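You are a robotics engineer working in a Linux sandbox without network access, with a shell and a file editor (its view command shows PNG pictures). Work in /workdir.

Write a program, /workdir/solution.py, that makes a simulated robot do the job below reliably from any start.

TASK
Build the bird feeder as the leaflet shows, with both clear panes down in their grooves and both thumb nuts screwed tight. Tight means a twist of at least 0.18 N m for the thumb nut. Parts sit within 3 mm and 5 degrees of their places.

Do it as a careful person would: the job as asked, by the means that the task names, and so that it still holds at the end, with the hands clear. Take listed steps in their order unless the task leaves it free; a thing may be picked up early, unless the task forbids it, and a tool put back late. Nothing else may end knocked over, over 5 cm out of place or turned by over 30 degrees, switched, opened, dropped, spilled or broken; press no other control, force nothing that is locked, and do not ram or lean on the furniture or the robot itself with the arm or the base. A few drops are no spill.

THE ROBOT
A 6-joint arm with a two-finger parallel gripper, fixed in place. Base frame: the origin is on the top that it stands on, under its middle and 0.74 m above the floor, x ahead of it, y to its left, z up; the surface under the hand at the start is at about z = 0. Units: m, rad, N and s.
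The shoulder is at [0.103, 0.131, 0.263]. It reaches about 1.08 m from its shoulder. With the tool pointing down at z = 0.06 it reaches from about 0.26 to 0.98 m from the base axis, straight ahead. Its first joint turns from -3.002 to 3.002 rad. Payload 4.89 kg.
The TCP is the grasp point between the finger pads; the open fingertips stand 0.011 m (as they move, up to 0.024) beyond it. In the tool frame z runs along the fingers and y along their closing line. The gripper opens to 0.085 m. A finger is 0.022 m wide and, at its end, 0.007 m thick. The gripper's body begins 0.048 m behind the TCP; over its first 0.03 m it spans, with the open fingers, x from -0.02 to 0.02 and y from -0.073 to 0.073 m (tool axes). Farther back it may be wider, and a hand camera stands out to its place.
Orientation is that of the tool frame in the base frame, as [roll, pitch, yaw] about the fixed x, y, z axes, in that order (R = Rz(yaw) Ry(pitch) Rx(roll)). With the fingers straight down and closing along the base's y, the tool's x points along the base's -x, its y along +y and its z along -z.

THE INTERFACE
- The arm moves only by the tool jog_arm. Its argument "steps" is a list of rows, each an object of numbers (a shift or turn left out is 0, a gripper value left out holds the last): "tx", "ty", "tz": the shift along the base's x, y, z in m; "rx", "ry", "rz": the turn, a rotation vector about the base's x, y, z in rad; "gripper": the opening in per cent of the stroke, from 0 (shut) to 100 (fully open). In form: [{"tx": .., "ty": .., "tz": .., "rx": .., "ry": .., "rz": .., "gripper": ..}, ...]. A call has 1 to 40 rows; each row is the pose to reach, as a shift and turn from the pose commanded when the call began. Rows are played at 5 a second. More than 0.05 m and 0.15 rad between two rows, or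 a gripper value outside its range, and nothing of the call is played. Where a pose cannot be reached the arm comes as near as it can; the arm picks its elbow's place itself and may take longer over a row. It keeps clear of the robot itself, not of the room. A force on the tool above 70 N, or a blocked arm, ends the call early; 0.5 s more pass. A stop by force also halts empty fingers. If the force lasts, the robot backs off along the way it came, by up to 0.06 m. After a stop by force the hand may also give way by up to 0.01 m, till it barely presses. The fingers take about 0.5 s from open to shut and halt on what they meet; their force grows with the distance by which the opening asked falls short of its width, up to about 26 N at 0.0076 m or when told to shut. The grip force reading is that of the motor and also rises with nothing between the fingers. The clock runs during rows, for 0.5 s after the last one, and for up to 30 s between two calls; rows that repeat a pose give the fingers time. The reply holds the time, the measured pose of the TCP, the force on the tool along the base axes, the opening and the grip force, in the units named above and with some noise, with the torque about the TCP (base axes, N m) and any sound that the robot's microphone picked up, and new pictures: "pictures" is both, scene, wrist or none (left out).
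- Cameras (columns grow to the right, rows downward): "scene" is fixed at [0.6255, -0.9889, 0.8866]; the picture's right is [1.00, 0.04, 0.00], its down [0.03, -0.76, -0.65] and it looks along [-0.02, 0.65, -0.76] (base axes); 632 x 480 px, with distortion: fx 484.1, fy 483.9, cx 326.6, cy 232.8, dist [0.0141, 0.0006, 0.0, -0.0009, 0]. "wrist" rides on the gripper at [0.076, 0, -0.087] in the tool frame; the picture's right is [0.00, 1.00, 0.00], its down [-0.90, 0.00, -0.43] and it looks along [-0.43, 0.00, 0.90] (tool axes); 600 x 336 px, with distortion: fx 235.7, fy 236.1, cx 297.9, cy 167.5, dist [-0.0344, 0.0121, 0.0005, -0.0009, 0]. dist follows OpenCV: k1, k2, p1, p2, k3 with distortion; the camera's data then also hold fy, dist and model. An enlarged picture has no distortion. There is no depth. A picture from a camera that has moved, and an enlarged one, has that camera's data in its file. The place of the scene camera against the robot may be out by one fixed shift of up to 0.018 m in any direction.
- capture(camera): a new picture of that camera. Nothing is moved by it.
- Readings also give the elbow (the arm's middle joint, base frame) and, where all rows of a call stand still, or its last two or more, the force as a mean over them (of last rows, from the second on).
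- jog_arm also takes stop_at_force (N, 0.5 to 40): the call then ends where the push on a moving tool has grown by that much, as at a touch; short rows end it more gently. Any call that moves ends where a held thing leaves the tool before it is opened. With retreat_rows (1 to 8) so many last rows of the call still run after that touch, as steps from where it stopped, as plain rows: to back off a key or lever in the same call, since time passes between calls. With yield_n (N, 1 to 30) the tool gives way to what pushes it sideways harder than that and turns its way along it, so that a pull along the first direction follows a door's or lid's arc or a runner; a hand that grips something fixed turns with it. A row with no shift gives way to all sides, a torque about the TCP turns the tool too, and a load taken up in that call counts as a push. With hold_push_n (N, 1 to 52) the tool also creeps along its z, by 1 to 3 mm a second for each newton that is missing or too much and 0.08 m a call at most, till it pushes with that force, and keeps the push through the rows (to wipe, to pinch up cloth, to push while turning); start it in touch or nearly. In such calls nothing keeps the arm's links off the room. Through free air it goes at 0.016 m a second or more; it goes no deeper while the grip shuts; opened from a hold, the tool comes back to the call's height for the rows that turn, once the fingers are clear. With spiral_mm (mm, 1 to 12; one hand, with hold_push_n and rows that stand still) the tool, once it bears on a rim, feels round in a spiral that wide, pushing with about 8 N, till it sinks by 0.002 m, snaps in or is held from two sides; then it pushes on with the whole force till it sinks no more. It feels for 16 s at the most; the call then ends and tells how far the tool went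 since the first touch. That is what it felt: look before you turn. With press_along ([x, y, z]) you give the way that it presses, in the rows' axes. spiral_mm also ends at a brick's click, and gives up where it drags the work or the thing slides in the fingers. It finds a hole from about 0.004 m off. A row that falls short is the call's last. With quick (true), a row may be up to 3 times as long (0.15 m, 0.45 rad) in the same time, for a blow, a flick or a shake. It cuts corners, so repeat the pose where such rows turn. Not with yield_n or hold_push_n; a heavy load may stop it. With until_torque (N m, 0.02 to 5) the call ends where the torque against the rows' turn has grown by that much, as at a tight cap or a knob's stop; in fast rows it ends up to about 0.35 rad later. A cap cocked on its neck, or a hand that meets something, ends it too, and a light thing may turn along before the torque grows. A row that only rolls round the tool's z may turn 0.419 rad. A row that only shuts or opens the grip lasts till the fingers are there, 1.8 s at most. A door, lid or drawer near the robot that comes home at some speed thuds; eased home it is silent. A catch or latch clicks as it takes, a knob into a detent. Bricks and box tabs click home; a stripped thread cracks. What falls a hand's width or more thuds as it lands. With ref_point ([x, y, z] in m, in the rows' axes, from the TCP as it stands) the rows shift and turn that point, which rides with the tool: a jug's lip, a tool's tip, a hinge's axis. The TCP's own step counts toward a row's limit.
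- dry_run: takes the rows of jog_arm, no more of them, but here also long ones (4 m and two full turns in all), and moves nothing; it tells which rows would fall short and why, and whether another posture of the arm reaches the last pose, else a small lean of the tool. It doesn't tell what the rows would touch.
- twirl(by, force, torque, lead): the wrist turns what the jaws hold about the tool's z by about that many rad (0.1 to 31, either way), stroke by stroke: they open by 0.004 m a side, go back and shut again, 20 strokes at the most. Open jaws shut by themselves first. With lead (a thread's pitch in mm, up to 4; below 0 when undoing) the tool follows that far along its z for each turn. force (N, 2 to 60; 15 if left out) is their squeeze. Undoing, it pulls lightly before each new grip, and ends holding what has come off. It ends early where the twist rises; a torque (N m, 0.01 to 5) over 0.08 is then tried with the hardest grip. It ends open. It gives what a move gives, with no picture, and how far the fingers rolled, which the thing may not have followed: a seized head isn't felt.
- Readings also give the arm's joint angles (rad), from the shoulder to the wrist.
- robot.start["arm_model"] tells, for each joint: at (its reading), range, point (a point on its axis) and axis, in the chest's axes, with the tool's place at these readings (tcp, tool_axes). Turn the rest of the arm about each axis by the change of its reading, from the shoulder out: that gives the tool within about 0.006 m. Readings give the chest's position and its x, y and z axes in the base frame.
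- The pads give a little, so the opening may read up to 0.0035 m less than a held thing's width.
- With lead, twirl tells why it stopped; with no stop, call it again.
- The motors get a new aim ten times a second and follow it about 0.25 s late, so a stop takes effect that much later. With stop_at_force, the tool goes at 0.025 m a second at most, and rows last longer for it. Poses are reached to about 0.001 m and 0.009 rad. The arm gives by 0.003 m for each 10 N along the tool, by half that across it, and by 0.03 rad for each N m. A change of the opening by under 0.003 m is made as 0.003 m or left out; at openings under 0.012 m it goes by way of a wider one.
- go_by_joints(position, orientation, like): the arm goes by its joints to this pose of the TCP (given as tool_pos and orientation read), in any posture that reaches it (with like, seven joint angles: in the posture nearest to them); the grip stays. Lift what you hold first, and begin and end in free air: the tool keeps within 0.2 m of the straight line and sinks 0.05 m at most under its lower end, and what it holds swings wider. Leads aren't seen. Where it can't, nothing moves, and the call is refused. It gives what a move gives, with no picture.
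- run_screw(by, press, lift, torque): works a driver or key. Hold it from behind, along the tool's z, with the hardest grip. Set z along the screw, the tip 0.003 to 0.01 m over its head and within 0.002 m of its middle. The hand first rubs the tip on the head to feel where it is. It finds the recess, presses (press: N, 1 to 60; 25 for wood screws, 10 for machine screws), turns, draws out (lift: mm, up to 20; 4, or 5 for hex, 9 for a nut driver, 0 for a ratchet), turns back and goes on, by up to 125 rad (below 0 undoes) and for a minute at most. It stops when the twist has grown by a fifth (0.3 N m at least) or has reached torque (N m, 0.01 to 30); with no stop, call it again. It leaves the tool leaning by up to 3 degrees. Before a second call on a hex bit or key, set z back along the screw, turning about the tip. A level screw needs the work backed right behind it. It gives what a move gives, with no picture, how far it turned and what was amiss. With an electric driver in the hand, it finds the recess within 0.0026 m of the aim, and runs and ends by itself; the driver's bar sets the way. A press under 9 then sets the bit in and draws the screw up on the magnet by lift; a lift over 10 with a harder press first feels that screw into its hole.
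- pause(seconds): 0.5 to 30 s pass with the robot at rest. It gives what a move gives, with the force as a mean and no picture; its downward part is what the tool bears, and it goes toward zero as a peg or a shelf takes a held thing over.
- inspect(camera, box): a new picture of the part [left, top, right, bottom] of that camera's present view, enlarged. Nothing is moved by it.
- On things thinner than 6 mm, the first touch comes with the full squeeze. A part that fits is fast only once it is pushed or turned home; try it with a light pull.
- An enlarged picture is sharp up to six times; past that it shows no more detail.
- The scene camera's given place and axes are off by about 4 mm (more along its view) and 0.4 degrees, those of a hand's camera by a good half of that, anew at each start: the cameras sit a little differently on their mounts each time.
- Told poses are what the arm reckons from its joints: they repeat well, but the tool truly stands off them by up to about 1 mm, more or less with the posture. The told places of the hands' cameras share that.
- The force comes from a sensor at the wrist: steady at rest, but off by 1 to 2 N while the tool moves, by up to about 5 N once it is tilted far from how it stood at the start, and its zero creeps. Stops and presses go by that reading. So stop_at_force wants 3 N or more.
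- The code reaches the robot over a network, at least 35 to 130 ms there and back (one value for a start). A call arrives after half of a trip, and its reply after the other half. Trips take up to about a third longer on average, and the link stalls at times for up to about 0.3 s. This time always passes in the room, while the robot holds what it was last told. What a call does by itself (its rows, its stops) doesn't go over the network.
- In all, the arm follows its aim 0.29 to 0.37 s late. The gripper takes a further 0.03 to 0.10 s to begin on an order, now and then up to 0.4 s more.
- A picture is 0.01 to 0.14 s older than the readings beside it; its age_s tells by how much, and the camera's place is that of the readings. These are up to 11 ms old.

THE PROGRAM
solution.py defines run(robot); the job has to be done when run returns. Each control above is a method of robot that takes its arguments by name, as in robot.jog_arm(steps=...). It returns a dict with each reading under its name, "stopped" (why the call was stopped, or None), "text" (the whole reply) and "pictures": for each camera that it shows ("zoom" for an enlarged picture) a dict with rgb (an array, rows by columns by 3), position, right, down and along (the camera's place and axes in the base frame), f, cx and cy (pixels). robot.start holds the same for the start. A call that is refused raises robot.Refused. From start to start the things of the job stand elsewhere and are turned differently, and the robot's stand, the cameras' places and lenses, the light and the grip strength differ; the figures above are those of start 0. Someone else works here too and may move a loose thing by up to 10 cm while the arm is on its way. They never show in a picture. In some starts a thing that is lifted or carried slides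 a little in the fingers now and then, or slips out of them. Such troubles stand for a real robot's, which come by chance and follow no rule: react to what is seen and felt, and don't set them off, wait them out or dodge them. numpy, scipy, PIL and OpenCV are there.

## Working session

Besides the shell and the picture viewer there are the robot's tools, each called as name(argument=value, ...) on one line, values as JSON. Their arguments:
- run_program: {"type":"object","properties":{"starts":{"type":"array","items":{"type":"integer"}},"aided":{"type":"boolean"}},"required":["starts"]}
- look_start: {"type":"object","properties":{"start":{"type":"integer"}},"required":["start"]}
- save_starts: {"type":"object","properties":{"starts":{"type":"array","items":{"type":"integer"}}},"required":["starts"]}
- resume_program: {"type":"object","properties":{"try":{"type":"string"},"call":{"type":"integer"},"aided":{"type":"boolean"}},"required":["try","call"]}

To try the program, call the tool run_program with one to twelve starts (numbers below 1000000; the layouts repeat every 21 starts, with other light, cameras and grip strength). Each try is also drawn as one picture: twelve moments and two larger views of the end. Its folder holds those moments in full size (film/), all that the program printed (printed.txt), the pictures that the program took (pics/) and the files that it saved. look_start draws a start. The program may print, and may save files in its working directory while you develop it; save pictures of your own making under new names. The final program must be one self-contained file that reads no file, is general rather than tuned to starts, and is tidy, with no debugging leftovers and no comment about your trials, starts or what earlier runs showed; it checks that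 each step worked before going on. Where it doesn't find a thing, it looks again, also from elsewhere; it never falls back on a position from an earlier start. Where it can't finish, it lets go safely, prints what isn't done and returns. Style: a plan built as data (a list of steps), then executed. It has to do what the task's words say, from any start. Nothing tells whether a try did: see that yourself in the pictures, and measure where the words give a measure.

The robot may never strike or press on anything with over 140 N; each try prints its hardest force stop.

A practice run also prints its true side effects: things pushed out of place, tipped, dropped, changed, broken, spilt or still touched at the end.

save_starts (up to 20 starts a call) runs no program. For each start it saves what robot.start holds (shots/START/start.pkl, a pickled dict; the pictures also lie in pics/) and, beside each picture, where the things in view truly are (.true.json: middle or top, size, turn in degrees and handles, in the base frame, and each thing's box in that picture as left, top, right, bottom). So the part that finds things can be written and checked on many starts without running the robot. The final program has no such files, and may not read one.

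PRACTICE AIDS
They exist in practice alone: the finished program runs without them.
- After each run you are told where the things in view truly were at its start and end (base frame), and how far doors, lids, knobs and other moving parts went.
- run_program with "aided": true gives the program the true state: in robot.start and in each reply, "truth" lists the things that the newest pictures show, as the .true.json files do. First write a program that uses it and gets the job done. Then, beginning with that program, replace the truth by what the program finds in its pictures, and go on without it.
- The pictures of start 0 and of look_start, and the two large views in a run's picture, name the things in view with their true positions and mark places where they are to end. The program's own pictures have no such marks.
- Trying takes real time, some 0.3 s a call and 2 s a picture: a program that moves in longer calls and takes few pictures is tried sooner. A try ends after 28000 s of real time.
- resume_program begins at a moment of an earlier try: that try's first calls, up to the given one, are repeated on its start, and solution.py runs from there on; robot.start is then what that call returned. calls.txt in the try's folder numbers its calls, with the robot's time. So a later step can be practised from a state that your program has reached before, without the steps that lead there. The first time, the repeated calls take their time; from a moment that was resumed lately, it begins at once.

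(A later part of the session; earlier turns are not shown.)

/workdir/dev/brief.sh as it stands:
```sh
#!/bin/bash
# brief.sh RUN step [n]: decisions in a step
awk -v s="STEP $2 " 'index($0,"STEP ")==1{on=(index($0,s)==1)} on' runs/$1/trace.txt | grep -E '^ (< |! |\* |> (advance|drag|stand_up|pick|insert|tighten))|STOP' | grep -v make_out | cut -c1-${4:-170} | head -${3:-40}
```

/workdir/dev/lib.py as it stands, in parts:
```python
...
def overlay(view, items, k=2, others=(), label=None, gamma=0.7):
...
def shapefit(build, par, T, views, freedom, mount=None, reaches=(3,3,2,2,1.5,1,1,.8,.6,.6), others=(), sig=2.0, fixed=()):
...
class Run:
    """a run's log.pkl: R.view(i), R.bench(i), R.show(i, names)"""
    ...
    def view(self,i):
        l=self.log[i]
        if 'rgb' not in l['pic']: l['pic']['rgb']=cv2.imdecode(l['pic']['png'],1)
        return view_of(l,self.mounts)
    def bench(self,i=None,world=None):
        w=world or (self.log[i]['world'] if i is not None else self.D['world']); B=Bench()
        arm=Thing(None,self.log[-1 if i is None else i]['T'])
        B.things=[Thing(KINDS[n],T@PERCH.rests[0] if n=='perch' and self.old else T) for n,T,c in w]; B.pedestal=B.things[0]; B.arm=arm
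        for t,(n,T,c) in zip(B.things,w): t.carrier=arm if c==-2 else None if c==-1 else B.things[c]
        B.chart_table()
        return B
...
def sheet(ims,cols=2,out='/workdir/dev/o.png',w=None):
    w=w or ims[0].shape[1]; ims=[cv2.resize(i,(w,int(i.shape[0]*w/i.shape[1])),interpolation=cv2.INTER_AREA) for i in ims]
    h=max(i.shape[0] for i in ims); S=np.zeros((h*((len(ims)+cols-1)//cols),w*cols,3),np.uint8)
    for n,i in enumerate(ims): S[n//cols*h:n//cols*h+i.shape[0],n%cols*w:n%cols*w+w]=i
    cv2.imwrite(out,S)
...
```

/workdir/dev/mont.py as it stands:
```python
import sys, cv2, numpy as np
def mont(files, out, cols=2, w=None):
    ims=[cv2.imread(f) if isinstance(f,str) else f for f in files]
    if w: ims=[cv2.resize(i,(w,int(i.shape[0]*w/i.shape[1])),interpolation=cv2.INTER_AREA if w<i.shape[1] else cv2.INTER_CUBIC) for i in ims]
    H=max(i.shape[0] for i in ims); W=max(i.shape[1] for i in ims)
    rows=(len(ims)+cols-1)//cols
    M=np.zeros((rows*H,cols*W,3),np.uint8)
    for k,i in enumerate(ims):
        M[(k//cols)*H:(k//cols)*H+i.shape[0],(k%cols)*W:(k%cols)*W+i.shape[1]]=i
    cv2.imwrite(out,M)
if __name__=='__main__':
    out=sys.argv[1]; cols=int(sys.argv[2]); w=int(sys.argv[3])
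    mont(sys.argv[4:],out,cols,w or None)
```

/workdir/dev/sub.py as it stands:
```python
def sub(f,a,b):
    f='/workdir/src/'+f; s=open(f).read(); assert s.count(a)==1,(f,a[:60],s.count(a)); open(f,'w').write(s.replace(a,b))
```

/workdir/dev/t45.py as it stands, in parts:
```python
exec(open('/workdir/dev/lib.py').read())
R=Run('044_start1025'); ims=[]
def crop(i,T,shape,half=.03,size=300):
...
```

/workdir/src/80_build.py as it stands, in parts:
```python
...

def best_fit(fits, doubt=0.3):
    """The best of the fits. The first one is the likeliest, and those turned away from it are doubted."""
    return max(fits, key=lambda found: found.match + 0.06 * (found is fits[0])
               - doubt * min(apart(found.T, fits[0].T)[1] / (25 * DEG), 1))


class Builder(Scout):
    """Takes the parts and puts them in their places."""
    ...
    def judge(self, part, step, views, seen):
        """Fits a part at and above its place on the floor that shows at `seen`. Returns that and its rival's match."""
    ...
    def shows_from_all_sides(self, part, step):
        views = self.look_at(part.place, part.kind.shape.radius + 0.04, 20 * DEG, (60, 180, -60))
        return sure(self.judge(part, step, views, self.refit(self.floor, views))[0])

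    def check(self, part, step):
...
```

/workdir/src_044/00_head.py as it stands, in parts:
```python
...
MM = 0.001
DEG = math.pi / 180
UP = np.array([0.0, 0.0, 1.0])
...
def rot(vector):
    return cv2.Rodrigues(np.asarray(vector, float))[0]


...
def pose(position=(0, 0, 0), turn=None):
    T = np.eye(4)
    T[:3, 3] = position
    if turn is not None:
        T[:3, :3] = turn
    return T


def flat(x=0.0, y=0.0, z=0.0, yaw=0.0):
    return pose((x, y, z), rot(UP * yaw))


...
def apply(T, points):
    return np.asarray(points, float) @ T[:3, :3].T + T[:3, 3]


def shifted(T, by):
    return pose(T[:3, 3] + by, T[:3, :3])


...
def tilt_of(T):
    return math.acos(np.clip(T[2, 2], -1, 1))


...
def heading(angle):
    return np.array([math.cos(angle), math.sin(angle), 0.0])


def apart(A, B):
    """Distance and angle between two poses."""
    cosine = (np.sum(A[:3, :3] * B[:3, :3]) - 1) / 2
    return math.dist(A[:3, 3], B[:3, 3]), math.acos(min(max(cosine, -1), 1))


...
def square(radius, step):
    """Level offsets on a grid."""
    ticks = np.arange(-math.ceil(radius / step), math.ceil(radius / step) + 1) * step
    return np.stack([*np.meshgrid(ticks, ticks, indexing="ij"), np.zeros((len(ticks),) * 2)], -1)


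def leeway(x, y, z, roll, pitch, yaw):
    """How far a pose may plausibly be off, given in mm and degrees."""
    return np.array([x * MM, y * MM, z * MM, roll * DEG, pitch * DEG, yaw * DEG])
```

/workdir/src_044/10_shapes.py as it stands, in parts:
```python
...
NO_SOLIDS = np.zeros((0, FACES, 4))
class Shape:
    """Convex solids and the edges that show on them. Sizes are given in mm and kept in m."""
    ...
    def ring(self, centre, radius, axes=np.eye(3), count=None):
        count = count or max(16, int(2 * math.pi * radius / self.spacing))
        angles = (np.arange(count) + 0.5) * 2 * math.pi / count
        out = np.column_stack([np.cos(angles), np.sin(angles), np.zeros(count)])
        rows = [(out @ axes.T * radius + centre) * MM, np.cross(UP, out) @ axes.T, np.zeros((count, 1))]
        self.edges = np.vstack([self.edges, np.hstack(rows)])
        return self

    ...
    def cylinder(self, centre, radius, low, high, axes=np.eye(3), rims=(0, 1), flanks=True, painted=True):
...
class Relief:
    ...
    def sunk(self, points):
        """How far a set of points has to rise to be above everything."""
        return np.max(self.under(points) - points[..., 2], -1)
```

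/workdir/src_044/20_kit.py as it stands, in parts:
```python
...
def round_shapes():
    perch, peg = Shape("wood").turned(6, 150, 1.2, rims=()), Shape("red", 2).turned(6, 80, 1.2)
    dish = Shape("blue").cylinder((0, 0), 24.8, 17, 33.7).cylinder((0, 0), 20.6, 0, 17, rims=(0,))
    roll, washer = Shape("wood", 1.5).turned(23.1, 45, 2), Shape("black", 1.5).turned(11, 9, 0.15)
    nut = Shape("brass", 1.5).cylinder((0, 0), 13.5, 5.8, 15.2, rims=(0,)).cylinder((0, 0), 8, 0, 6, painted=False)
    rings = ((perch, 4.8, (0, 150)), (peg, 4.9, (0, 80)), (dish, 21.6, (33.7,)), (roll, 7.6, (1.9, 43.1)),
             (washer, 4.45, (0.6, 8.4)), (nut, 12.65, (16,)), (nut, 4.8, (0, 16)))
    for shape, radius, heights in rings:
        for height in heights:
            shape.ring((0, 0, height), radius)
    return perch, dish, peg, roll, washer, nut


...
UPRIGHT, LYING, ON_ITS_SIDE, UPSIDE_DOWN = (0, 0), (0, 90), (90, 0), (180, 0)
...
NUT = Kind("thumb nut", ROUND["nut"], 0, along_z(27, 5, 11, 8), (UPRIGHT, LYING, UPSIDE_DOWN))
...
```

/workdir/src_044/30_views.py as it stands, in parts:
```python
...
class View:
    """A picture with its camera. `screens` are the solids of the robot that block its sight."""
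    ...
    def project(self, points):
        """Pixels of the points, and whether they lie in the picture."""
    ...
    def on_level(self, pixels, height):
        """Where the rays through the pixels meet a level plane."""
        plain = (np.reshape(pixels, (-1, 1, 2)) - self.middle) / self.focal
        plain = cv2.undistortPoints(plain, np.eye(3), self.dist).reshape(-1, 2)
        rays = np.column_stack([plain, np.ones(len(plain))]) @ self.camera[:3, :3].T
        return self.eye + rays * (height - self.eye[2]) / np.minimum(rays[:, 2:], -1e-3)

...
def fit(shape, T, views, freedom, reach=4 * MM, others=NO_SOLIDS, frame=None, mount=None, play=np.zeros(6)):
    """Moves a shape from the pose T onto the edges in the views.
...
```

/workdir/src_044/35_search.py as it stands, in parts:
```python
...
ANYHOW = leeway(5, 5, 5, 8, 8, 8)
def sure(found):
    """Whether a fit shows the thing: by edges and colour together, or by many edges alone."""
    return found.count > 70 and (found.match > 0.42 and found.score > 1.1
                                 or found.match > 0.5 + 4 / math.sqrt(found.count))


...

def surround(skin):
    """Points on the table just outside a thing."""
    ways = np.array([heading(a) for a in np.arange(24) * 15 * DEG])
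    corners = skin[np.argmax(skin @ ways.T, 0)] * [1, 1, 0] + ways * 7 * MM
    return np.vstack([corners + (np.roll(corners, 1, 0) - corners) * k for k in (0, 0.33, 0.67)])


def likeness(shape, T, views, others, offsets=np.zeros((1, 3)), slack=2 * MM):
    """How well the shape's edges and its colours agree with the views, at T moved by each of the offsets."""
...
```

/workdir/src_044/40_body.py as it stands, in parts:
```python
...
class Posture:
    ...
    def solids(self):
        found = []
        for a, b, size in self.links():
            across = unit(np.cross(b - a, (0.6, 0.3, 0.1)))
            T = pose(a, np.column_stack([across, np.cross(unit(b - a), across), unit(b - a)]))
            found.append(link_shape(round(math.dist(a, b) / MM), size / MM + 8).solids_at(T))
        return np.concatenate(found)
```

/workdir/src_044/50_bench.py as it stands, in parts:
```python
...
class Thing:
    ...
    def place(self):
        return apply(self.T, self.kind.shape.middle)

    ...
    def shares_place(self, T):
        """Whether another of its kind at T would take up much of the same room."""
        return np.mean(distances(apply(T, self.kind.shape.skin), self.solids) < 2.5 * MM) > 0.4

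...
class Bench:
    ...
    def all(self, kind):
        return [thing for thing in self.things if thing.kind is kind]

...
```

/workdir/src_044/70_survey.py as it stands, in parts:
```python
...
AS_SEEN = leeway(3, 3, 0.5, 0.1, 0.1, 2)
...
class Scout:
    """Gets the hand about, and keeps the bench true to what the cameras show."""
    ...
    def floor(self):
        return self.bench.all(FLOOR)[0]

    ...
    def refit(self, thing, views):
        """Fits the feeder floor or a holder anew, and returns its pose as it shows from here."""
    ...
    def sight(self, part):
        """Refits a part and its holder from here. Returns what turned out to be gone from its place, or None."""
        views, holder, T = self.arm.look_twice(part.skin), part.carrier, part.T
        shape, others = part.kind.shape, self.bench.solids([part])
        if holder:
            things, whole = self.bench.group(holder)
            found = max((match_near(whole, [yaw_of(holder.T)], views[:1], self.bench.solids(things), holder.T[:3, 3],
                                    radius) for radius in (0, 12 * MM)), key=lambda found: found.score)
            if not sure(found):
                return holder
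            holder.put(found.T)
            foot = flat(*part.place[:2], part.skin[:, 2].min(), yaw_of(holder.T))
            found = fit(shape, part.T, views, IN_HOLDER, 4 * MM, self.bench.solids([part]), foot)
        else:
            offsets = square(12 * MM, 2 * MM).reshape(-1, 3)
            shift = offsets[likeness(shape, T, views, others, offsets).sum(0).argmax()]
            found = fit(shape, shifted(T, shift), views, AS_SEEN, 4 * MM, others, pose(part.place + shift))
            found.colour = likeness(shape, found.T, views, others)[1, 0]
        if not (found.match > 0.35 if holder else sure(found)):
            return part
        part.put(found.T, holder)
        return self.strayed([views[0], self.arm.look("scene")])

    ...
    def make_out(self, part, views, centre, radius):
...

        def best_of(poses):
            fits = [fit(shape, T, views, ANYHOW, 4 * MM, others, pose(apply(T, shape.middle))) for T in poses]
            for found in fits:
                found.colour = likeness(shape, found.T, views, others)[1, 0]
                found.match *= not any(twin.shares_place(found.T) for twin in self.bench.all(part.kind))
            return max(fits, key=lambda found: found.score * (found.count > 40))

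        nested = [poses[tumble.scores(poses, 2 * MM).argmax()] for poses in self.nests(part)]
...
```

```bash
cd /workdir; cat > dev/t46.py <<'EOF'
exec(open('/workdir/dev/lib.py').read())
R=Run('044_start1025')
for i in range(172,200):
    l=R.log[i]; print(i,l['tag'],l['cam'],l['zoom'],l['call'],l['pic']['f'].__round__(0))
def crop(i,T,shape,half=.022,size=450,items=()):
    v=R.view(i); c=apply(T,shape.middle); p=v.project(c[None])[0][0]; r=int(half*v.focal[0]/math.dist(c,v.eye))
    k=size/(2*r); im=overlay(v,items,k); x,y=int((p[0]-r)*k),int((p[1]-r)*k)
    im=cv2.copyMakeBorder(im,size,size,size,size,0)[y+size:y+2*size,x+size:x+2*size].copy(); cv2.putText(im,str(i),(5,18),0,.5,(0,255,255)); return im
T=flat(.516,.7645)
sheet([crop(i,T,NUT.shape) for i in (176,178,180,187)]+[crop(i,flat(.3066,.5924,.155),NUT.shape) for i in (193,196)],3)
EOF
python3 dev/t46.py
```

```text
172 sight wrist False 432 236.0
173 sight wrist True 433 1396.0
174 sight scene False 434 509.0
175 find_part wrist False 443 236.0
176 find_part wrist True 444 374.0
177 find_part wrist False 447 236.0
178 find_part wrist True 448 361.0
179 find_part wrist False 452 236.0
180 find_part wrist True 453 382.0
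181 find_part scene False 454 509.0
182 audit wrist False 458 236.0
183 audit wrist True 459 316.0
184 audit wrist False 463 236.0
185 audit wrist True 464 314.0
186 sight wrist False 469 236.0
187 sight wrist True 470 1396.0
188 sight scene False 471 509.0
189 measure wrist False 477 236.0
190 measure wrist True 478 928.0
191 measure scene True 479 3046.0
192 check wrist False 485 236.0
193 check wrist True 486 1396.0
194 check scene True 487 3046.0
195 shows_from_all_sides wrist False 490 236.0
196 shows_from_all_sides wrist True 491 1220.0
197 shows_from_all_sides wrist False 495 236.0
198 shows_from_all_sides wrist True 496 1202.0
199 shows_from_all_sides wrist False 499 236.0
```

View /workdir/dev/o.png

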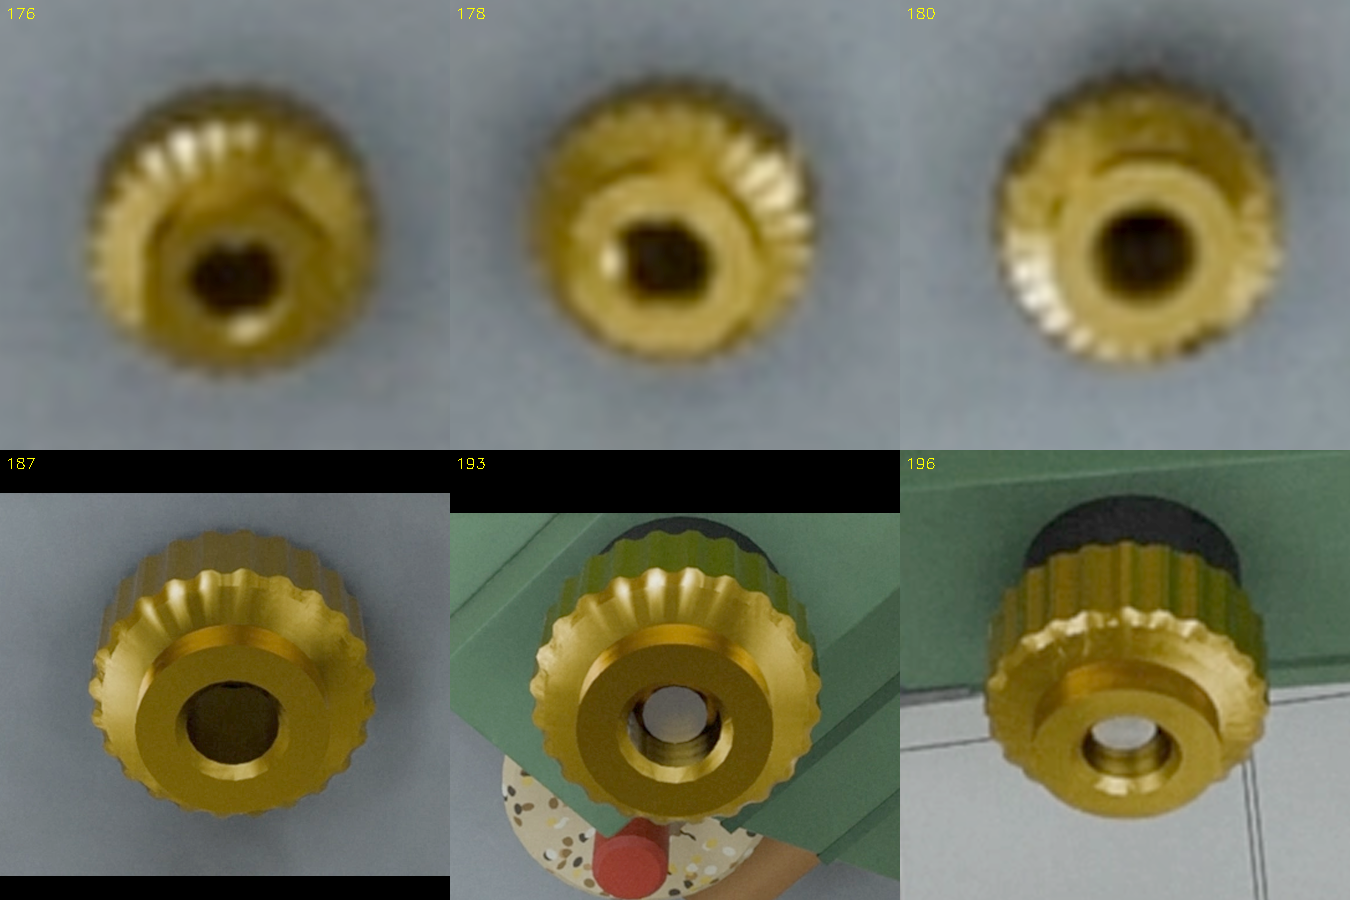

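```bash
cd /workdir; cat > dev/t47.py <<'EOF'
exec(open('/workdir/dev/lib.py').read())
R=Run('044_start1025')
def build(rk,z0,z1,rb,hb,rh,rt,rh2):
    s=Shape("brass",1.5).cylinder((0,0),rk,z0,z1,rims=(0,1)).cylinder((0,0),rb,0,hb,painted=False)
    s.ring((0,0,0),rh).ring((0,0,16),rt).ring((0,0,16),rh2)
    return s
par=dict(rk=13.4,z0=6.3,z1=15.2,rb=9,hb=3,rh=5,rt=12.65,rh2=4.8)
def crop(i,T,shape,half=.022,size=450,items=()):
    v=R.view(i); c=apply(T,shape.middle); p=v.project(c[None])[0][0]; r=int(half*v.focal[0]/math.dist(c,v.eye))
    k=size/(2*r); im=overlay(v,items,k); x,y=int((p[0]-r)*k),int((p[1]-r)*k)
    im=cv2.copyMakeBorder(im,size,size,size,size,0)[y+size:y+2*size,x+size:x+2*size].copy(); cv2.putText(im,str(i),(5,18),0,.5,(0,255,255)); return im
over=pose((0,0,.016),rot((math.pi,0,0)))
ims=[]
for idx,T in (((187,176,178,180),flat(.516,.7645)@over),((193,196,198,200),flat(.3066,.5924,.157)@over)):
    V=[R.view(i) for i in idx]
    S=build(**par)
    fs=[fit(S,shifted(T,UP*z*MM),V,leeway(4,4,4,3,3,3),3*MM,NO_SOLIDS,pose(apply(T,S.middle))) for z in (0,4,8)]
    f=max(fs,key=lambda f:f.match); print([(round(f.match,2),f.T[:3,3]*1000) for f in fs])
    import types
    def eo(self,P,D,reach,_o=View.edge_offsets):
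        o,c,fa,m,sc=_o(self,P,D,reach); return o,c*fa,m,sc
    for v in V: v.edge_offsets=types.MethodType(eo,v)
    p,T2=shapefit(build,par,f.T,V,leeway(2,2,2,2,2,0),reaches=(1.2,1,1,.8,.6,.6),fixed=('rt','rh2'))
    S=build(**p)
    ims+=[crop(i,T2,S,items=[(S,T2)]) for i in idx[:3]]
sheet(ims,3)
EOF
python3 dev/t47.py
```

```text
[(0.79, array([515.97, 765.48,  16.64])), (0.79, array([515.97, 765.48,  16.68])), (0.47, array([514.63, 763.67,  24.62]))]
{'rk': 13.4, 'z0': 6.42, 'z1': 15.14, 'rb': 9.04, 'hb': 4.04, 'rh': 5.32, 'rt': 12.65, 'rh2': 4.8} pos [515.98 765.72  16.57] yaw 0.00 tilt 178.97 match 0.845 rms 0.414
[(0.84, array([306.79, 592.59, 173.29])), (0.84, array([306.79, 592.59, 173.29])), (0.46, array([307.19, 591.88, 181.93]))]
{'rk': 13.53, 'z0': 6.02, 'z1': 15.01, 'rb': 9.09, 'hb': 3.84, 'rh': 5.26, 'rt': 12.65, 'rh2': 4.8} pos [306.8  592.6  173.27] yaw -0.00 tilt 179.43 match 0.933 rms 0.172
```

View /workdir/dev/o.png

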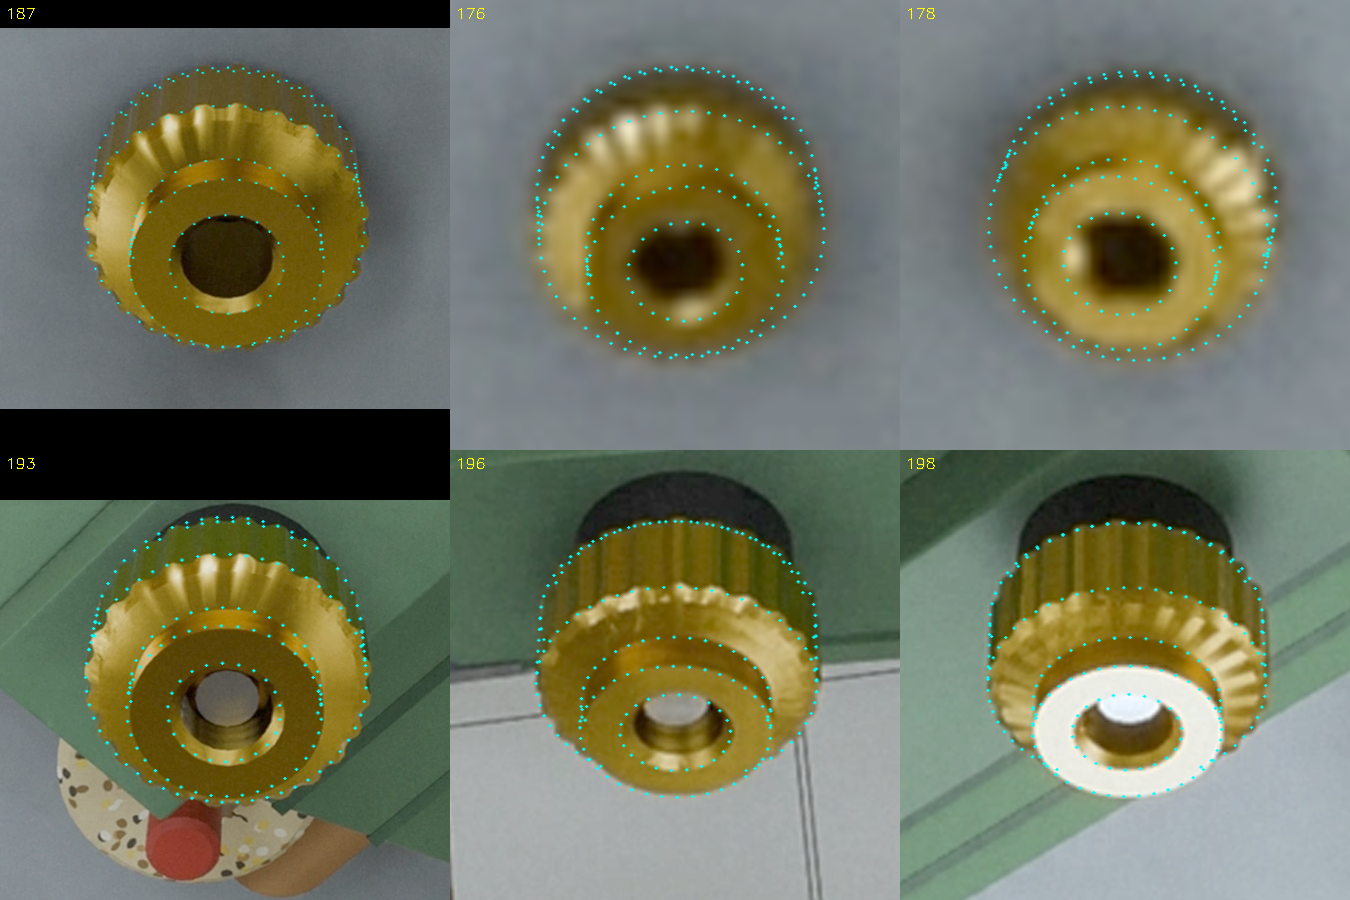

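```bash
cd /workdir; python3 - <<'EOF'
exec(open('/workdir/dev/sub.py').read())
sub('20_kit.py','''    nut = Shape("brass", 1.5).cylinder((0, 0), 13.5, 5.8, 15.2, rims=(0,)).cylinder((0, 0), 8, 0, 6, painted=False)''',
'''    nut = Shape("brass", 1.5).cylinder((0, 0), 13.5, 6, 15.2, rims=(0,)).cylinder((0, 0), 9.05, 0, 3.9, painted=False)''')
sub('20_kit.py','''(nut, 4.8, (0, 16)))''','''(nut, 4.8, (16,)), (nut, 5.2, (0,)))''')
EOF
cat > dev/t48.py <<'EOF'
exec(open('/workdir/dev/lib.py').read())
R=Run('044_start1025')
over=pose((0,0,.016),rot((math.pi,0,0)))
S=NUT.shape
for idx,T in (((172,173),flat(.555,.743)),(range(175,182),flat(.516,.7645)),((186,187),flat(.516,.7645)),((192,193),flat(.3066,.5924,.157)),(range(195,201),flat(.3066,.5924,.157))):
    V=[R.view(i) for i in idx]
    for name,U in (('up',T),('down',T@over)):
        for fr,nm in ((ANYHOW,'any'),(AS_SEEN,'seen')):
            f=fit(S,U,V,fr,4*MM,NO_SOLIDS,pose(apply(U,S.middle))); f.colour=likeness(S,f.T,V,NO_SOLIDS)[1,0]
            print(idx,name,nm,'m %.2f c %.2f n %d'%(f.match,f.colour,f.count),apply(f.T,S.middle)*1000,'tilt %.0f'%(tilt_of(f.T)/DEG))
EOF
python3 dev/t48.py; bash dev/brief.sh 044_start1025 16 60 150 | head -80; cat src/55_plan.py
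```

```text
(172, 173) up any m 0.90 c 0.94 n 228 [554.91 743.04   7.93] tilt 1
(172, 173) up seen m 0.88 c 0.94 n 226 [555.09 743.33   7.54] tilt 0
(172, 173) down any m 0.68 c 0.88 n 308 [553.58 741.5   13.56] tilt 157
(172, 173) down seen m 0.57 c 0.63 n 322 [553.98 741.97   8.41] tilt 180
range(175, 182) up any m 0.81 c 0.92 n 686 [516.11 765.4    3.68] tilt 7
range(175, 182) up seen m 0.63 c 0.91 n 690 [516.21 765.55   7.04] tilt 0
range(175, 182) down any m 0.71 c 0.94 n 962 [516.26 765.52   8.4 ] tilt 177
range(175, 182) down seen m 0.73 c 0.94 n 966 [516.29 765.55   8.46] tilt 180
(186, 187) up any m 0.78 c 0.89 n 226 [516.02 765.58   3.28] tilt 2
(186, 187) up seen m 0.64 c 0.92 n 226 [514.95 764.31   7.29] tilt 0
(186, 187) down any m 0.85 c 0.83 n 324 [515.46 765.03  10.09] tilt 178
(186, 187) down seen m 0.84 c 0.92 n 322 [516.04 765.84   8.64] tilt 180
(192, 193) up any m 0.70 c 0.93 n 226 [306.46 591.52 163.08] tilt 1
(192, 193) up seen m 0.66 c 0.92 n 226 [306.41 591.02 164.22] tilt 0
(192, 193) down any m 0.88 c 0.93 n 322 [306.47 591.92 167.08] tilt 178
(192, 193) down seen m 0.85 c 0.94 n 322 [306.56 592.86 165.68] tilt 180
range(195, 201) up any m 0.70 c 0.68 n 768 [306.62 592.44 160.85] tilt 5
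range(195, 201) up seen m 0.59 c 0.64 n 770 [306.75 592.63 163.26] tilt 0
range(195, 201) down any m 0.85 c 0.69 n 974 [306.81 592.47 165.63] tilt 179
range(195, 201) down seen m 0.84 c 0.70 n 970 [306.86 592.52 165.64] tilt 180
 > advance thumb nut thumb nut c427
 < choose cost 0.0 pinch (0, 0, 11) lean 0 open 43 berth feeder floor
 > pick thumb nut  
   #439 jog_arm n=33  d=[-251.  -151.1  196.4] t=751 at [509.7 723.5  55.4] F=[-1.2  0.3 -1.3] tq=[-0.06, -0.13, 0.03] gap=0.0 g=35 STOP stopped in ro
 ! advance: the thumb nut left the fingers
 > advance thumb nut thumb nut c440
 < found [516.7 764.8   0. ] [-0.0, 0.0, -55.2] 
 > advance thumb nut thumb nut c464
 < choose cost 0.0 pinch (0, 0, 11) lean 0 open 43 berth feeder floor
 > pick thumb nut  
 > insert  
   #482 twirl n=0 by=25.0,force=30,torque=0.25,lead=1.25 d=[0 0 0] t=872 at [305.8 592.2 195. ] F=[ 0.  -0.6 -0.6] tq=[0.04, -0.02, 0.03] gap=17.6 g=4
 < check  [-0.3  0.1 -4.1] [0.34, 0.49, -0.0]
 > advance thumb nut thumb nut c500
 < choose cost 0.1 pinch (0, 0, 11) lean 1 open 43 berth feeder floor
 > pick thumb nut  
 > insert  
   #518 twirl n=0 by=25.0,force=30,torque=0.25,lead=1.25 d=[0 0 0] t=934 at [306.3 593.9 192.5] F=[-0.1  0.2 -0.7] tq=[0.02, -0.04, 0.03] gap=18.0 g=4
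 < check  [-0.5 -0.2 -4.1] [-0.12, 0.18, 0.0]
 > advance thumb nut thumb nut c536
 < choose cost 0.1 pinch (0, 0, 11) lean 0 open 43 berth feeder floor
 > pick thumb nut  
 > insert  
   #554 twirl n=0 by=25.0,force=30,torque=0.25,lead=1.25 d=[0 0 0] t=997 at [306.7 593.  192.7] F=[-0.7  0.2 -0.8] tq=[-0.03, -0.09, 0.03] gap=17.6 g=
 < check  [-0.5  0.1 -4.2] [-0.13, 0.67, 0.0]
 > advance thumb nut thumb nut c572
 < choose cost 0.1 pinch (0, 0, 11) lean 1 open 43 berth feeder floor
 > pick thumb nut  
 > insert  
   #590 twirl n=0 by=25.0,force=30,torque=0.25,lead=1.25 d=[0 0 0] t=1060 at [306.8 593.5 192.9] F=[ 0.1  0.4 -0.7] tq=[-0.02, -0.03, 0.04] gap=18.0 g
 < check  [-0.6 -0.1 -3.6] [-0.53, 1.26, 0.01]
 > advance thumb nut thumb nut c608
 < choose cost 0.2 pinch (0, 0, 11) lean 1 open 43 berth feeder floor
 > pick thumb nut  
 > insert  
   #625 twirl n=0 by=25.0,force=30,torque=0.25,lead=1.25 d=[0 0 0] t=1124 at [307.5 593.5 192.6] F=[ 0.1  0.5 -0.5] tq=[-0.04, -0.01, 0.03] gap=18.0 g
 < check  [-0.2  0.1 -3.5] [-0.08, 0.85, 0.0]
 > advance thumb nut thumb nut c643
 > tighten thumb nut 
 < check  [ 0.6  0.8 -0.7] [3.71, -0.84, 0.03]
 > advance thumb nut thumb nut c670
 > tighten thumb nut 
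 < check  [ 0.2  0.7 -3.9] [0.3, -0.31, 0.0]
 > advance thumb nut thumb nut c697
 < choose cost 0.1 pinch (0, 0, 11) lean 0 open 43 berth feeder floor
 > pick thumb nut  
 > insert  
   #715 twirl n=0 by=25.0,force=30,torque=0.25,lead=1.25 d=[0 0 0] t=2022 at [308.2 594.1 192.6] F=[0.3 0.4 0.2] tq=[-0.03, 0.03, 0.03] gap=17.6 g=43 
 < check  [-0.1  0.1 -3.8] [0.16, 0.83, -0.0]
 > advance thumb nut thumb nut c733
 < choose cost 0.1 pinch (0, 0, 11) lean 1 open 43 berth feeder floor
 > pick thumb nut  
 > insert  
 < check  [-0.8 -0.3 -3.8] [-0.27, 1.85, 0.0]
 > advance thumb nut thumb nut c768
 < choose cost 0.1 pinch (0, 0, 11) lean 2 open 43 berth feeder floor
 > pick thumb nut  
 > insert  
 < check  [-0.3  0.2 -3.7] [-0.02, 0.63, 0.0]
 > advance thumb nut thumb nut c802


# ---------------------------------------------------------------- the leaflet's steps

@dataclass(eq=False)
class Step:
    """A part and its place on the feeder floor, in mm and degrees."""
    kind: Kind
    place: tuple            # x, y, z and turn
    entry: float            # height of the part where it first meets what guides it
    rolls: tuple = (0,)     # how it may be rolled about its length while it is set down
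    thread: float = 0.0     # how much of the way down it is screwed

    @cached_property
    def seat(self):
        return flat(*np.multiply(self.place[:3], MM), self.place[3] * DEG) @ self.kind.rests[0]

    @property
    def settings(self):
        """The poses in which the part may be let go of."""
        half = self.kind.shape.bounds[1][1]
        return [shifted(self.seat @ pose(turn=rot((roll * DEG, 0, 0))),
                        UP * (self.thread * MM + half * abs(math.sin(roll * DEG)))) for roll in self.rolls]

    @property
    def travel(self):
        return (self.entry - self.place[2] - self.thread) * MM

    def holds(self, part, floor, above=0.0):
        """Whether the part is at this place, or so far above it at the most."""
        seat = part.kind.nearest(floor.T @ self.seat, part.T)
        off = part.skin - apply(seat, part.kind.shape.skin)
        return np.linalg.norm(off - UP * np.clip(off[:, 2].mean(), 0, above), axis=1).max() < 3.8 * MM


def pair(kind, x, y, z, turn, entry, **more):
    return [Step(kind, (x, y, z, turn), entry, **more), Step(kind, (-x, -y, z, turn + 180), entry, **more)]


PLAN = [Step(WEDGE, (0, 0, 18, 0), 24, rolls=(7, -7)),      # upright, the hand's camera would meet a rod
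        *pair(PERCH, 0, 85, 30, 0, 42),
        *pair(DISH, 128, -45, 6.2, 0, 18),
        *pair(PEG, 128, 45, 5, 0, 18),
        *pair(ROLL, 128, 45, 18, 0, 85),
        *pair(GABLE, 70, 0, 18, 90, 169),
        *pair(PANE, 0, 36, 30, 0, 115),
        Step(ROOF, (0, 0, 89.7, 0), 131),
        *pair(WASHER, 70, 0, 148, 0, 169),
        *pair(NUT, 70, 0, 156.8, 0, 169, thread=7.5)]
PITCH = 1.25                # of the rods, in mm
TWISTS = (0.25, 0.25, 0.25, 0.22, 0.2, 0.2)     # N m, call by call: over the 0.18 asked for, less if the fingers slip
```

```bash
cd /workdir; python3 - <<'EOF'
exec(open('/workdir/dev/sub.py').read())
sub('20_kit.py','''    @cached_property
    def likes(self):
        """The turns after which it looks the same."""
        turns = [flat(yaw=yaw) for yaw in np.linspace(0, 2 * math.pi, self.turns or 24, endpoint=False)]
        over = pose(2 * self.shape.middle, rot((math.pi, 0, 0)))
        return np.array(turns + [T @ over for T in turns] * self.flips)
''','''    @cached_property
    def over(self):
        """The turn that stands it on its head."""
        return pose(2 * self.shape.middle, rot((math.pi, 0, 0)))

    @cached_property
    def likes(self):
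        """The turns after which it looks the same."""
        turns = [flat(yaw=yaw) for yaw in np.linspace(0, 2 * math.pi, self.turns or 24, endpoint=False)]
        return np.array(turns + [T @ self.over for T in turns] * self.flips)
''')
sub('70_survey.py','''            found = fit(shape, shifted(T, shift), views, AS_SEEN, 4 * MM, others, pose(part.place + shift))
            found.colour = likeness(shape, found.T, views, others)[1, 0]
        if not''','''            ways_up = [T] + [T @ part.kind.over] * (UPSIDE_DOWN in part.kind.lies)
            found = best_fit([fit(shape, shifted(U, shift), views, AS_SEEN, 4 * MM, others, pose(part.place + shift))
                              for U in ways_up], 0.0)
            found.colour = likeness(shape, found.T, views, others)[1, 0]
        if not''')
sub('80_build.py','''

def best_fit(fits, doubt=0.3):
    """The best of the fits. The first one is the likeliest, and those turned away from it are doubted."""
    return max(fits, key=lambda found: found.match + 0.06 * (found is fits[0])
               - doubt * min(apart(found.T, fits[0].T)[1] / (25 * DEG), 1))
''','')
sub('35_search.py','''def surround(skin):''','''def best_fit(fits, doubt=0.3):
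    """The best of the fits. The first one is the likeliest, and those turned away from it are doubted."""
    return max(fits, key=lambda found: found.match + 0.06 * (found is fits[0])
               - doubt * min(apart(found.T, fits[0].T)[1] / (25 * DEG), 1))


def surround(skin):''')
sub('70_survey.py','''        def best_of(poses):
            fits = [fit(shape, T, views, ANYHOW, 4 * MM, others, pose(apply(T, shape.middle))) for T in poses]
            for found in fits:
                found.colour = likeness(shape, found.T, views, others)[1, 0]
                found.match *= not any(twin.shares_place(found.T) for twin in self.bench.all(part.kind))
            return max(fits, key=lambda found: found.score * (found.count > 40))
''','''        def sunk(T):
            return max(-apply(T, shape.skin)[:, 2].min() - 1.5 * MM, 0.0)

        def best_of(poses):
            poses = [shifted(T, UP * sunk(T)) for T in poses]
            fits = [fit(shape, T, views, ANYHOW, 4 * MM, others, pose(apply(T, shape.middle))) for T in poses]
            for found in fits:
                found.colour = likeness(shape, found.T, views, others)[1, 0]
                found.match *= not any(twin.shares_place(found.T) for twin in self.bench.all(part.kind))
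            return max(fits, key=lambda found: (found.score - 0.05 * sunk(found.T) / MM) * (found.count > 40))
''')
sub('80_build.py','''        return sure(self.judge(part, step, views, self.refit(self.floor, views))[0])
''','''        found = self.judge(part, step, views, self.refit(self.floor, views))[0]
        return sure(found) and part.place[2] > apply(self.floor.T @ step.seat, part.kind.shape.middle)[2] - 3 * MM
''')
EOF
sed -n 1,12p src/80_build.py
cat > dev/t49.py <<'EOF'
exec(open('/workdir/dev/lib.py').read())
for name in sys.argv[1:]:
    R=Run(name); out=[]
    for i,l in enumerate(R.log[:-1]):
        if l['tag']=='sight' and l['cam']=='wrist' and not l['zoom'] and R.log[i+1]['zoom']:
            B=R.bench(min(i+2,len(R.log)-1)); V=[R.view(i),R.view(i+1)]
            c=V[1].on_level(V[1].size/2,0.01)[0]
            part=min(B.things[1:],key=lambda t:math.dist(t.place[:2],c[:2]))
            if UPSIDE_DOWN in part.kind.lies and math.dist(part.place[:2],c[:2])<.03:
                ms=[fit(part.kind.shape,U,V,AS_SEEN,4*MM,B.solids([part]),pose(part.place)).match for U in (part.T,part.T@part.kind.over)]
                out.append('%s %.2f/%.2f'%(part.kind.name[-3:],*ms))
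    print(name,' '.join(out[:8]),flush=True)
EOF
python3 dev/t49.py $(cd runs; ls -d 044_* 042_*)
```

```text
# ---------------------------------------------------------------- building

IN_HAND = leeway(1.2, 0.5, 2, 0.5, 2, 0.5)
SEATED = leeway(2, 2, 2, 2, 2, 2)


class Builder(Scout):
    """Takes the parts and puts them in their places."""

    def __init__(self, robot):
042_start76 ish 0.81/0.45 ish 0.84/0.48 nut 0.85/0.38 nut 0.78/0.46
042_start87 ish 0.87/0.59 ish 0.93/0.58 nut 0.87/0.44 nut 0.87/0.32
042_start88 ish 0.83/0.49 ish 0.93/0.72 nut 0.87/0.53 nut 0.88/0.51
042_start89 ish 0.83/0.46 ish 0.90/0.53 nut 0.92/0.46 nut 0.91/0.43
042_start90 ish 0.93/0.60 ish 0.88/0.53 nut 0.87/0.58 nut 0.89/0.50 nut 0.83/0.53
042_start91 ish 0.89/0.50 ish 0.79/0.47 nut 0.83/0.48 nut 0.86/0.47
042_start92 ish 0.82/0.44 ish 0.82/0.45 nut 0.93/0.35 nut 0.89/0.56
042_start93 ish 0.86/0.51 ish 0.91/0.55 nut 0.86/0.52 nut 0.84/0.52
042_start94 
042_start95 ish 0.89/0.55 ish 0.89/0.49 nut 0.89/0.46 nut 0.79/0.37
042_start96 ish 0.81/0.49 ish 0.88/0.65 nut 0.91/0.47 nut 0.73/0.57
042_start97 ish 0.85/0.47 ish 0.87/0.53 nut 0.89/0.48 nut 0.69/0.44
044_start1008 ish 0.92/0.54 ish 0.85/0.47 nut 0.88/0.49 nut 0.80/0.42
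044_start1009 ish 0.93/0.57 ish 0.86/0.49 nut 0.92/0.35 nut 0.85/0.59
044_start1010 ish 0.83/0.50 ish 0.91/0.57 ish 0.87/0.52 nut 0.83/0.53 nut 0.90/0.40
044_start1011 ish 0.89/0.46 ish 0.50/0.65 nut 0.80/0.40 nut 0.85/0.34
044_start1015 ish 0.91/0.56 ish 0.83/0.51 nut 0.83/0.50 nut 0.88/0.48
044_start1019 ish 0.91/0.57 ish 0.87/0.54 nut 0.88/0.45 nut 0.83/0.40
044_start1022 ish 0.91/0.63 ish 0.94/0.51 nut 0.90/0.35 nut 0.93/0.37
044_start1023 ish 0.88/0.49 ish 0.85/0.44 nut 0.89/0.44 nut 0.91/0.50
044_start1024 ish 0.89/0.62 ish 0.83/0.71 nut 0.87/0.33 nut 0.82/0.45 nut 0.90/0.47
044_start1025 ish 0.86/0.49 ish 0.88/0.68 nut 0.88/0.55 nut 0.67/0.80 nut 0.86/0.54
044_start1026 ish 0.83/0.56 ish 0.96/0.73 nut 0.86/0.65 nut 0.84/0.61
044_start1027 ish 0.82/0.45 ish 0.77/0.41 nut 0.94/0.33 nut 0.78/0.52
```

```bash
cd /workdir; cat > dev/t50.py <<'EOF'
exec(open('/workdir/dev/lib.py').read())
ims=[]
for name in sys.argv[1:]:
    R=Run(name); out=[]
    for i,l in enumerate(R.log[:-1]):
        if l['tag']=='sight' and l['cam']=='wrist' and not l['zoom'] and R.log[i+1]['zoom']:
            B=R.bench(min(i+2,len(R.log)-1)); V=[R.view(i),R.view(i+1)]
            c=V[1].on_level(V[1].size/2,0.01)[0]
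            part=min(B.things[1:],key=lambda t:math.dist(t.place[:2],c[:2]))
            if UPSIDE_DOWN in part.kind.lies and math.dist(part.place[:2],c[:2])<.03:
                fs=[fit(part.kind.shape,U,V,AS_SEEN,4*MM,B.solids([part]),pose(part.place)) for U in (part.T,part.T@part.kind.over)]
                if fs[0].match<fs[1].match+.13 and len(ims)<8:
                    print(name,i,l['call'],[(round(f.match,2),f.count,f.T[:3,3]*1000) for f in fs])
                    ims+=[overlay(V[1],[(part.kind.shape,f.T)],1,label='%d %.2f'%(i,f.match)) for f in fs]
sheet(ims,2)
EOF
python3 dev/t50.py 044_start1011 044_start1024; bash dev/brief.sh 044_start1011 4 20 150
```

```text
044_start1011 55 139 [(0.5, 241, array([296.53,   8.73,  -0.25])), (0.65, 238, array([296.67,   8.77,  33.42]))]
044_start1024 49 124 [(0.83, 196, array([255.32, -51.09,  -0.43])), (0.71, 196, array([254.52, -51.27,  32.75]))]
 > advance water dish water dish c134
 < choose cost 3.9 pinch (0, 0, 26) lean 22 open 66 berth feeder floor
 > pick water dish  
 > insert  
   #152 jog_arm n=18 stop_a=6 d=[ -0.   -0.  -23.3] t=263 at [ 496.8 -150.2   55.6] F=[ 0.7 -0.1  1.4] tq=[0.03, 0.06, -0.03] gap=49.9 g=41 STOP stopp
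   #153 jog_arm n=12 stop_a=6 d=[-0.3 -0.1 -6. ] t=265 at [ 496.8 -149.9   55.4] F=[ 0.6 -0.3  1.3] tq=[0.06, 0.04, -0.02] gap=49.9 g=41 STOP stopped 
   #157 jog_arm n=2 hold_p=12,spiral=3 d=[0. 0. 0.] t=277 at [ 495.9 -147.4   43.7] F=[0.7 0.  1.4] tq=[0.06, 0.04, -0.03] gap=49.9 g=40 STOP the tool
 < check  [-1.4  1.5  0.2] [1.38, 0.53, -0.01]
```

View /workdir/dev/o.png

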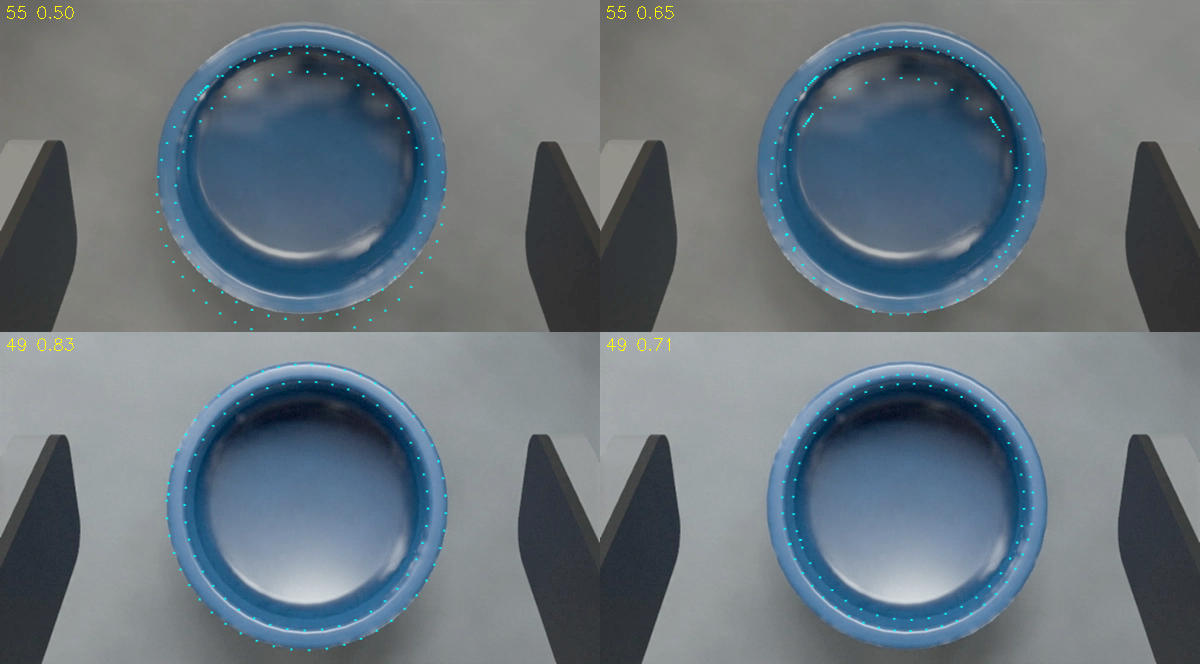

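```bash
cd /workdir; cat > dev/t51.py <<'EOF'
"""sight on logged views of loose parts: fit from the known pose vs from the best shift(s)"""
exec(open('/workdir/dev/lib.py').read())
for name in sys.argv[1:]:
    R=Run(name); out=[]
    for i,l in enumerate(R.log[:-1]):
        if l['tag']=='sight' and l['cam']=='wrist' and not l['zoom'] and R.log[i+1]['zoom']:
            B=R.bench(i); V=[R.view(i),R.view(i+1)]
            c=V[1].on_level(V[1].size/2,0.015)[0]
            part=min(B.things[1:],key=lambda t:math.dist(t.place[:2],c[:2]))
            if part.kind.pinches and not part.carrier and math.dist(part.place[:2],c[:2])<.04:
                shape,T,others=part.kind.shape,part.T,B.solids([part])
                offsets = square(12 * MM, 2 * MM).reshape(-1, 3)
                shift = offsets[likeness(shape, T, V, others, offsets).sum(0).argmax()]
                fs=[fit(shape,shifted(T,s),V,AS_SEEN,4*MM,others,pose(part.place+s)) for s in (shift,0*shift)]
                d=apart(fs[0].T,fs[1].T)[0]*1000
                if d>1 or fs[0].match<.65: out.append('%d %s s%.0f %.2f/%.2f d%.1f;'%(i,part.kind.name[-4:],np.linalg.norm(shift)*1000,fs[0].match,fs[1].match,d))
    print(name,' '.join(out[:8]),flush=True)
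EOF
python3 dev/t51.py $(cd runs; ls -d 044_* 042_*)
```

```text
042_start76 
042_start87 77 dish s3 0.46/0.92 d3.0;
042_start88 13 edge s17 0.01/0.02 d17.9;
042_start89 
042_start90 
042_start91 
042_start92 
042_start93 145 roof s3 0.30/0.24 d4.1; 163 sher s13 0.15/0.05 d12.0;
042_start94 40 dish s17 0.05/0.00 d17.9;
042_start95 
042_start96 13 edge s17 0.01/0.03 d18.4;
042_start97 40 dish s3 0.85/0.49 d3.0;
044_start1008 
044_start1009 
044_start1010 
044_start1011 55 dish s3 0.49/0.93 d4.3;
044_start1015 
044_start1019 
044_start1022 
044_start1023 13 edge s16 0.17/0.08 d12.2;
044_start1024 
044_start1025 
044_start1026 163  nut s13 0.12/0.09 d10.9;
044_start1027 
```

```bash
cd /workdir; python3 - <<'EOF'
exec(open('/workdir/dev/sub.py').read())
sub('70_survey.py','''            ways_up = [T] + [T @ part.kind.over] * (UPSIDE_DOWN in part.kind.lies)
            found = best_fit([fit(shape, shifted(U, shift), views, AS_SEEN, 4 * MM, others, pose(part.place + shift))
                              for U in ways_up], 0.0)
''','''            starts = [shifted(T, shift + heading(k * math.pi / 2) * 3 * MM) for k in range(4)] + [T, shifted(T, shift)]
            starts += [starts[-1] @ NUT.over] * (part.kind is NUT)
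            found = max((fit(shape, U, views, AS_SEEN, 4 * MM, others, pose(apply(U, shape.middle))) for U in starts),
                        key=lambda found: found.match)
''')
sub('35_search.py','''def best_fit(fits, doubt=0.3):
    """The best of the fits. The first one is the likeliest, and those turned away from it are doubted."""
    return max(fits, key=lambda found: found.match + 0.06 * (found is fits[0])
               - doubt * min(apart(found.T, fits[0].T)[1] / (25 * DEG), 1))


def surround(skin):''','''def surround(skin):''')
sub('80_build.py','''SEATED = leeway(2, 2, 2, 2, 2, 2)
''','''SEATED = leeway(2, 2, 2, 2, 2, 2)


def best_fit(fits, doubt=0.3):
    """The best of the fits. The first one is the likeliest, and those turned away from it are doubted."""
    return max(fits, key=lambda found: found.match + 0.06 * (found is fits[0])
               - doubt * min(apart(found.T, fits[0].T)[1] / (25 * DEG), 1))
''')
EOF
cat > dev/t52.py <<'EOF'
"""Scout.sight on logged views of loose parts"""
exec(open('/workdir/dev/lib.py').read())
class Fake: pass
for name in sys.argv[1:]:
    R=Run(name); out=[]; t=time.time(); n=0
    for i,l in enumerate(R.log[:-2]):
        if l['tag']=='sight' and l['cam']=='wrist' and not l['zoom'] and R.log[i+1]['zoom']:
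            B=R.bench(i); V=[R.view(i),R.view(i+1)]
            c=V[1].on_level(V[1].size/2,0.015)[0]
            k=min(range(1,len(B.things)),key=lambda k:math.dist(B.things[k].place[:2],c[:2])); part=B.things[k]
            if part.kind.pinches and not part.carrier and math.dist(part.place[:2],c[:2])<.04:
                S=Scout.__new__(Scout); S.bench=B; S.arm=Fake(); S.arm.look_twice=lambda p:V; S.arm.look=lambda c:None; S.strayed=lambda v:None
                gone=S.sight(part); B2=R.bench(i+2); n+=1
                if gone: out.append('%d %s gone;'%(i,part.kind.name[-4:])); continue
                d,a=apart(B2.things[k].T,part.T)
                if d>.5*MM: out.append('%d %s d%.1f a%.0f;'%(i,part.kind.name[-4:],d*1000,a/DEG))
    print(name,' '.join(out[:8]),'%.1f s each'%((time.time()-t)/max(n,1)),flush=True)
EOF
python3 dev/t52.py $(cd runs; ls -d 044_* 042_*)
```

```text
042_start76  0.4 s each
042_start87  0.4 s each
042_start88 13 edge gone; 0.4 s each
042_start89  0.4 s each
042_start90  0.4 s each
042_start91  0.4 s each
042_start92  0.4 s each
042_start93 145 roof gone; 163 sher gone; 0.4 s each
042_start94 40 dish gone; 0.3 s each
042_start95  0.3 s each
042_start96 13 edge gone; 0.4 s each
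042_start97  0.4 s each
044_start1008  0.4 s each
044_start1009  0.4 s each
044_start1010 236  nut d0.6 a0; 0.4 s each
044_start1011 55 dish d4.3 a0; 0.4 s each
044_start1015  0.4 s each
044_start1019  0.4 s each
044_start1022  0.4 s each
044_start1023 13 edge gone; 0.4 s each
044_start1024 49 dish d0.8 a0; 0.4 s each
044_start1025 186  nut d16.1 a180; 0.4 s each
044_start1026 163  nut gone; 0.4 s each
044_start1027  0.4 s each
```

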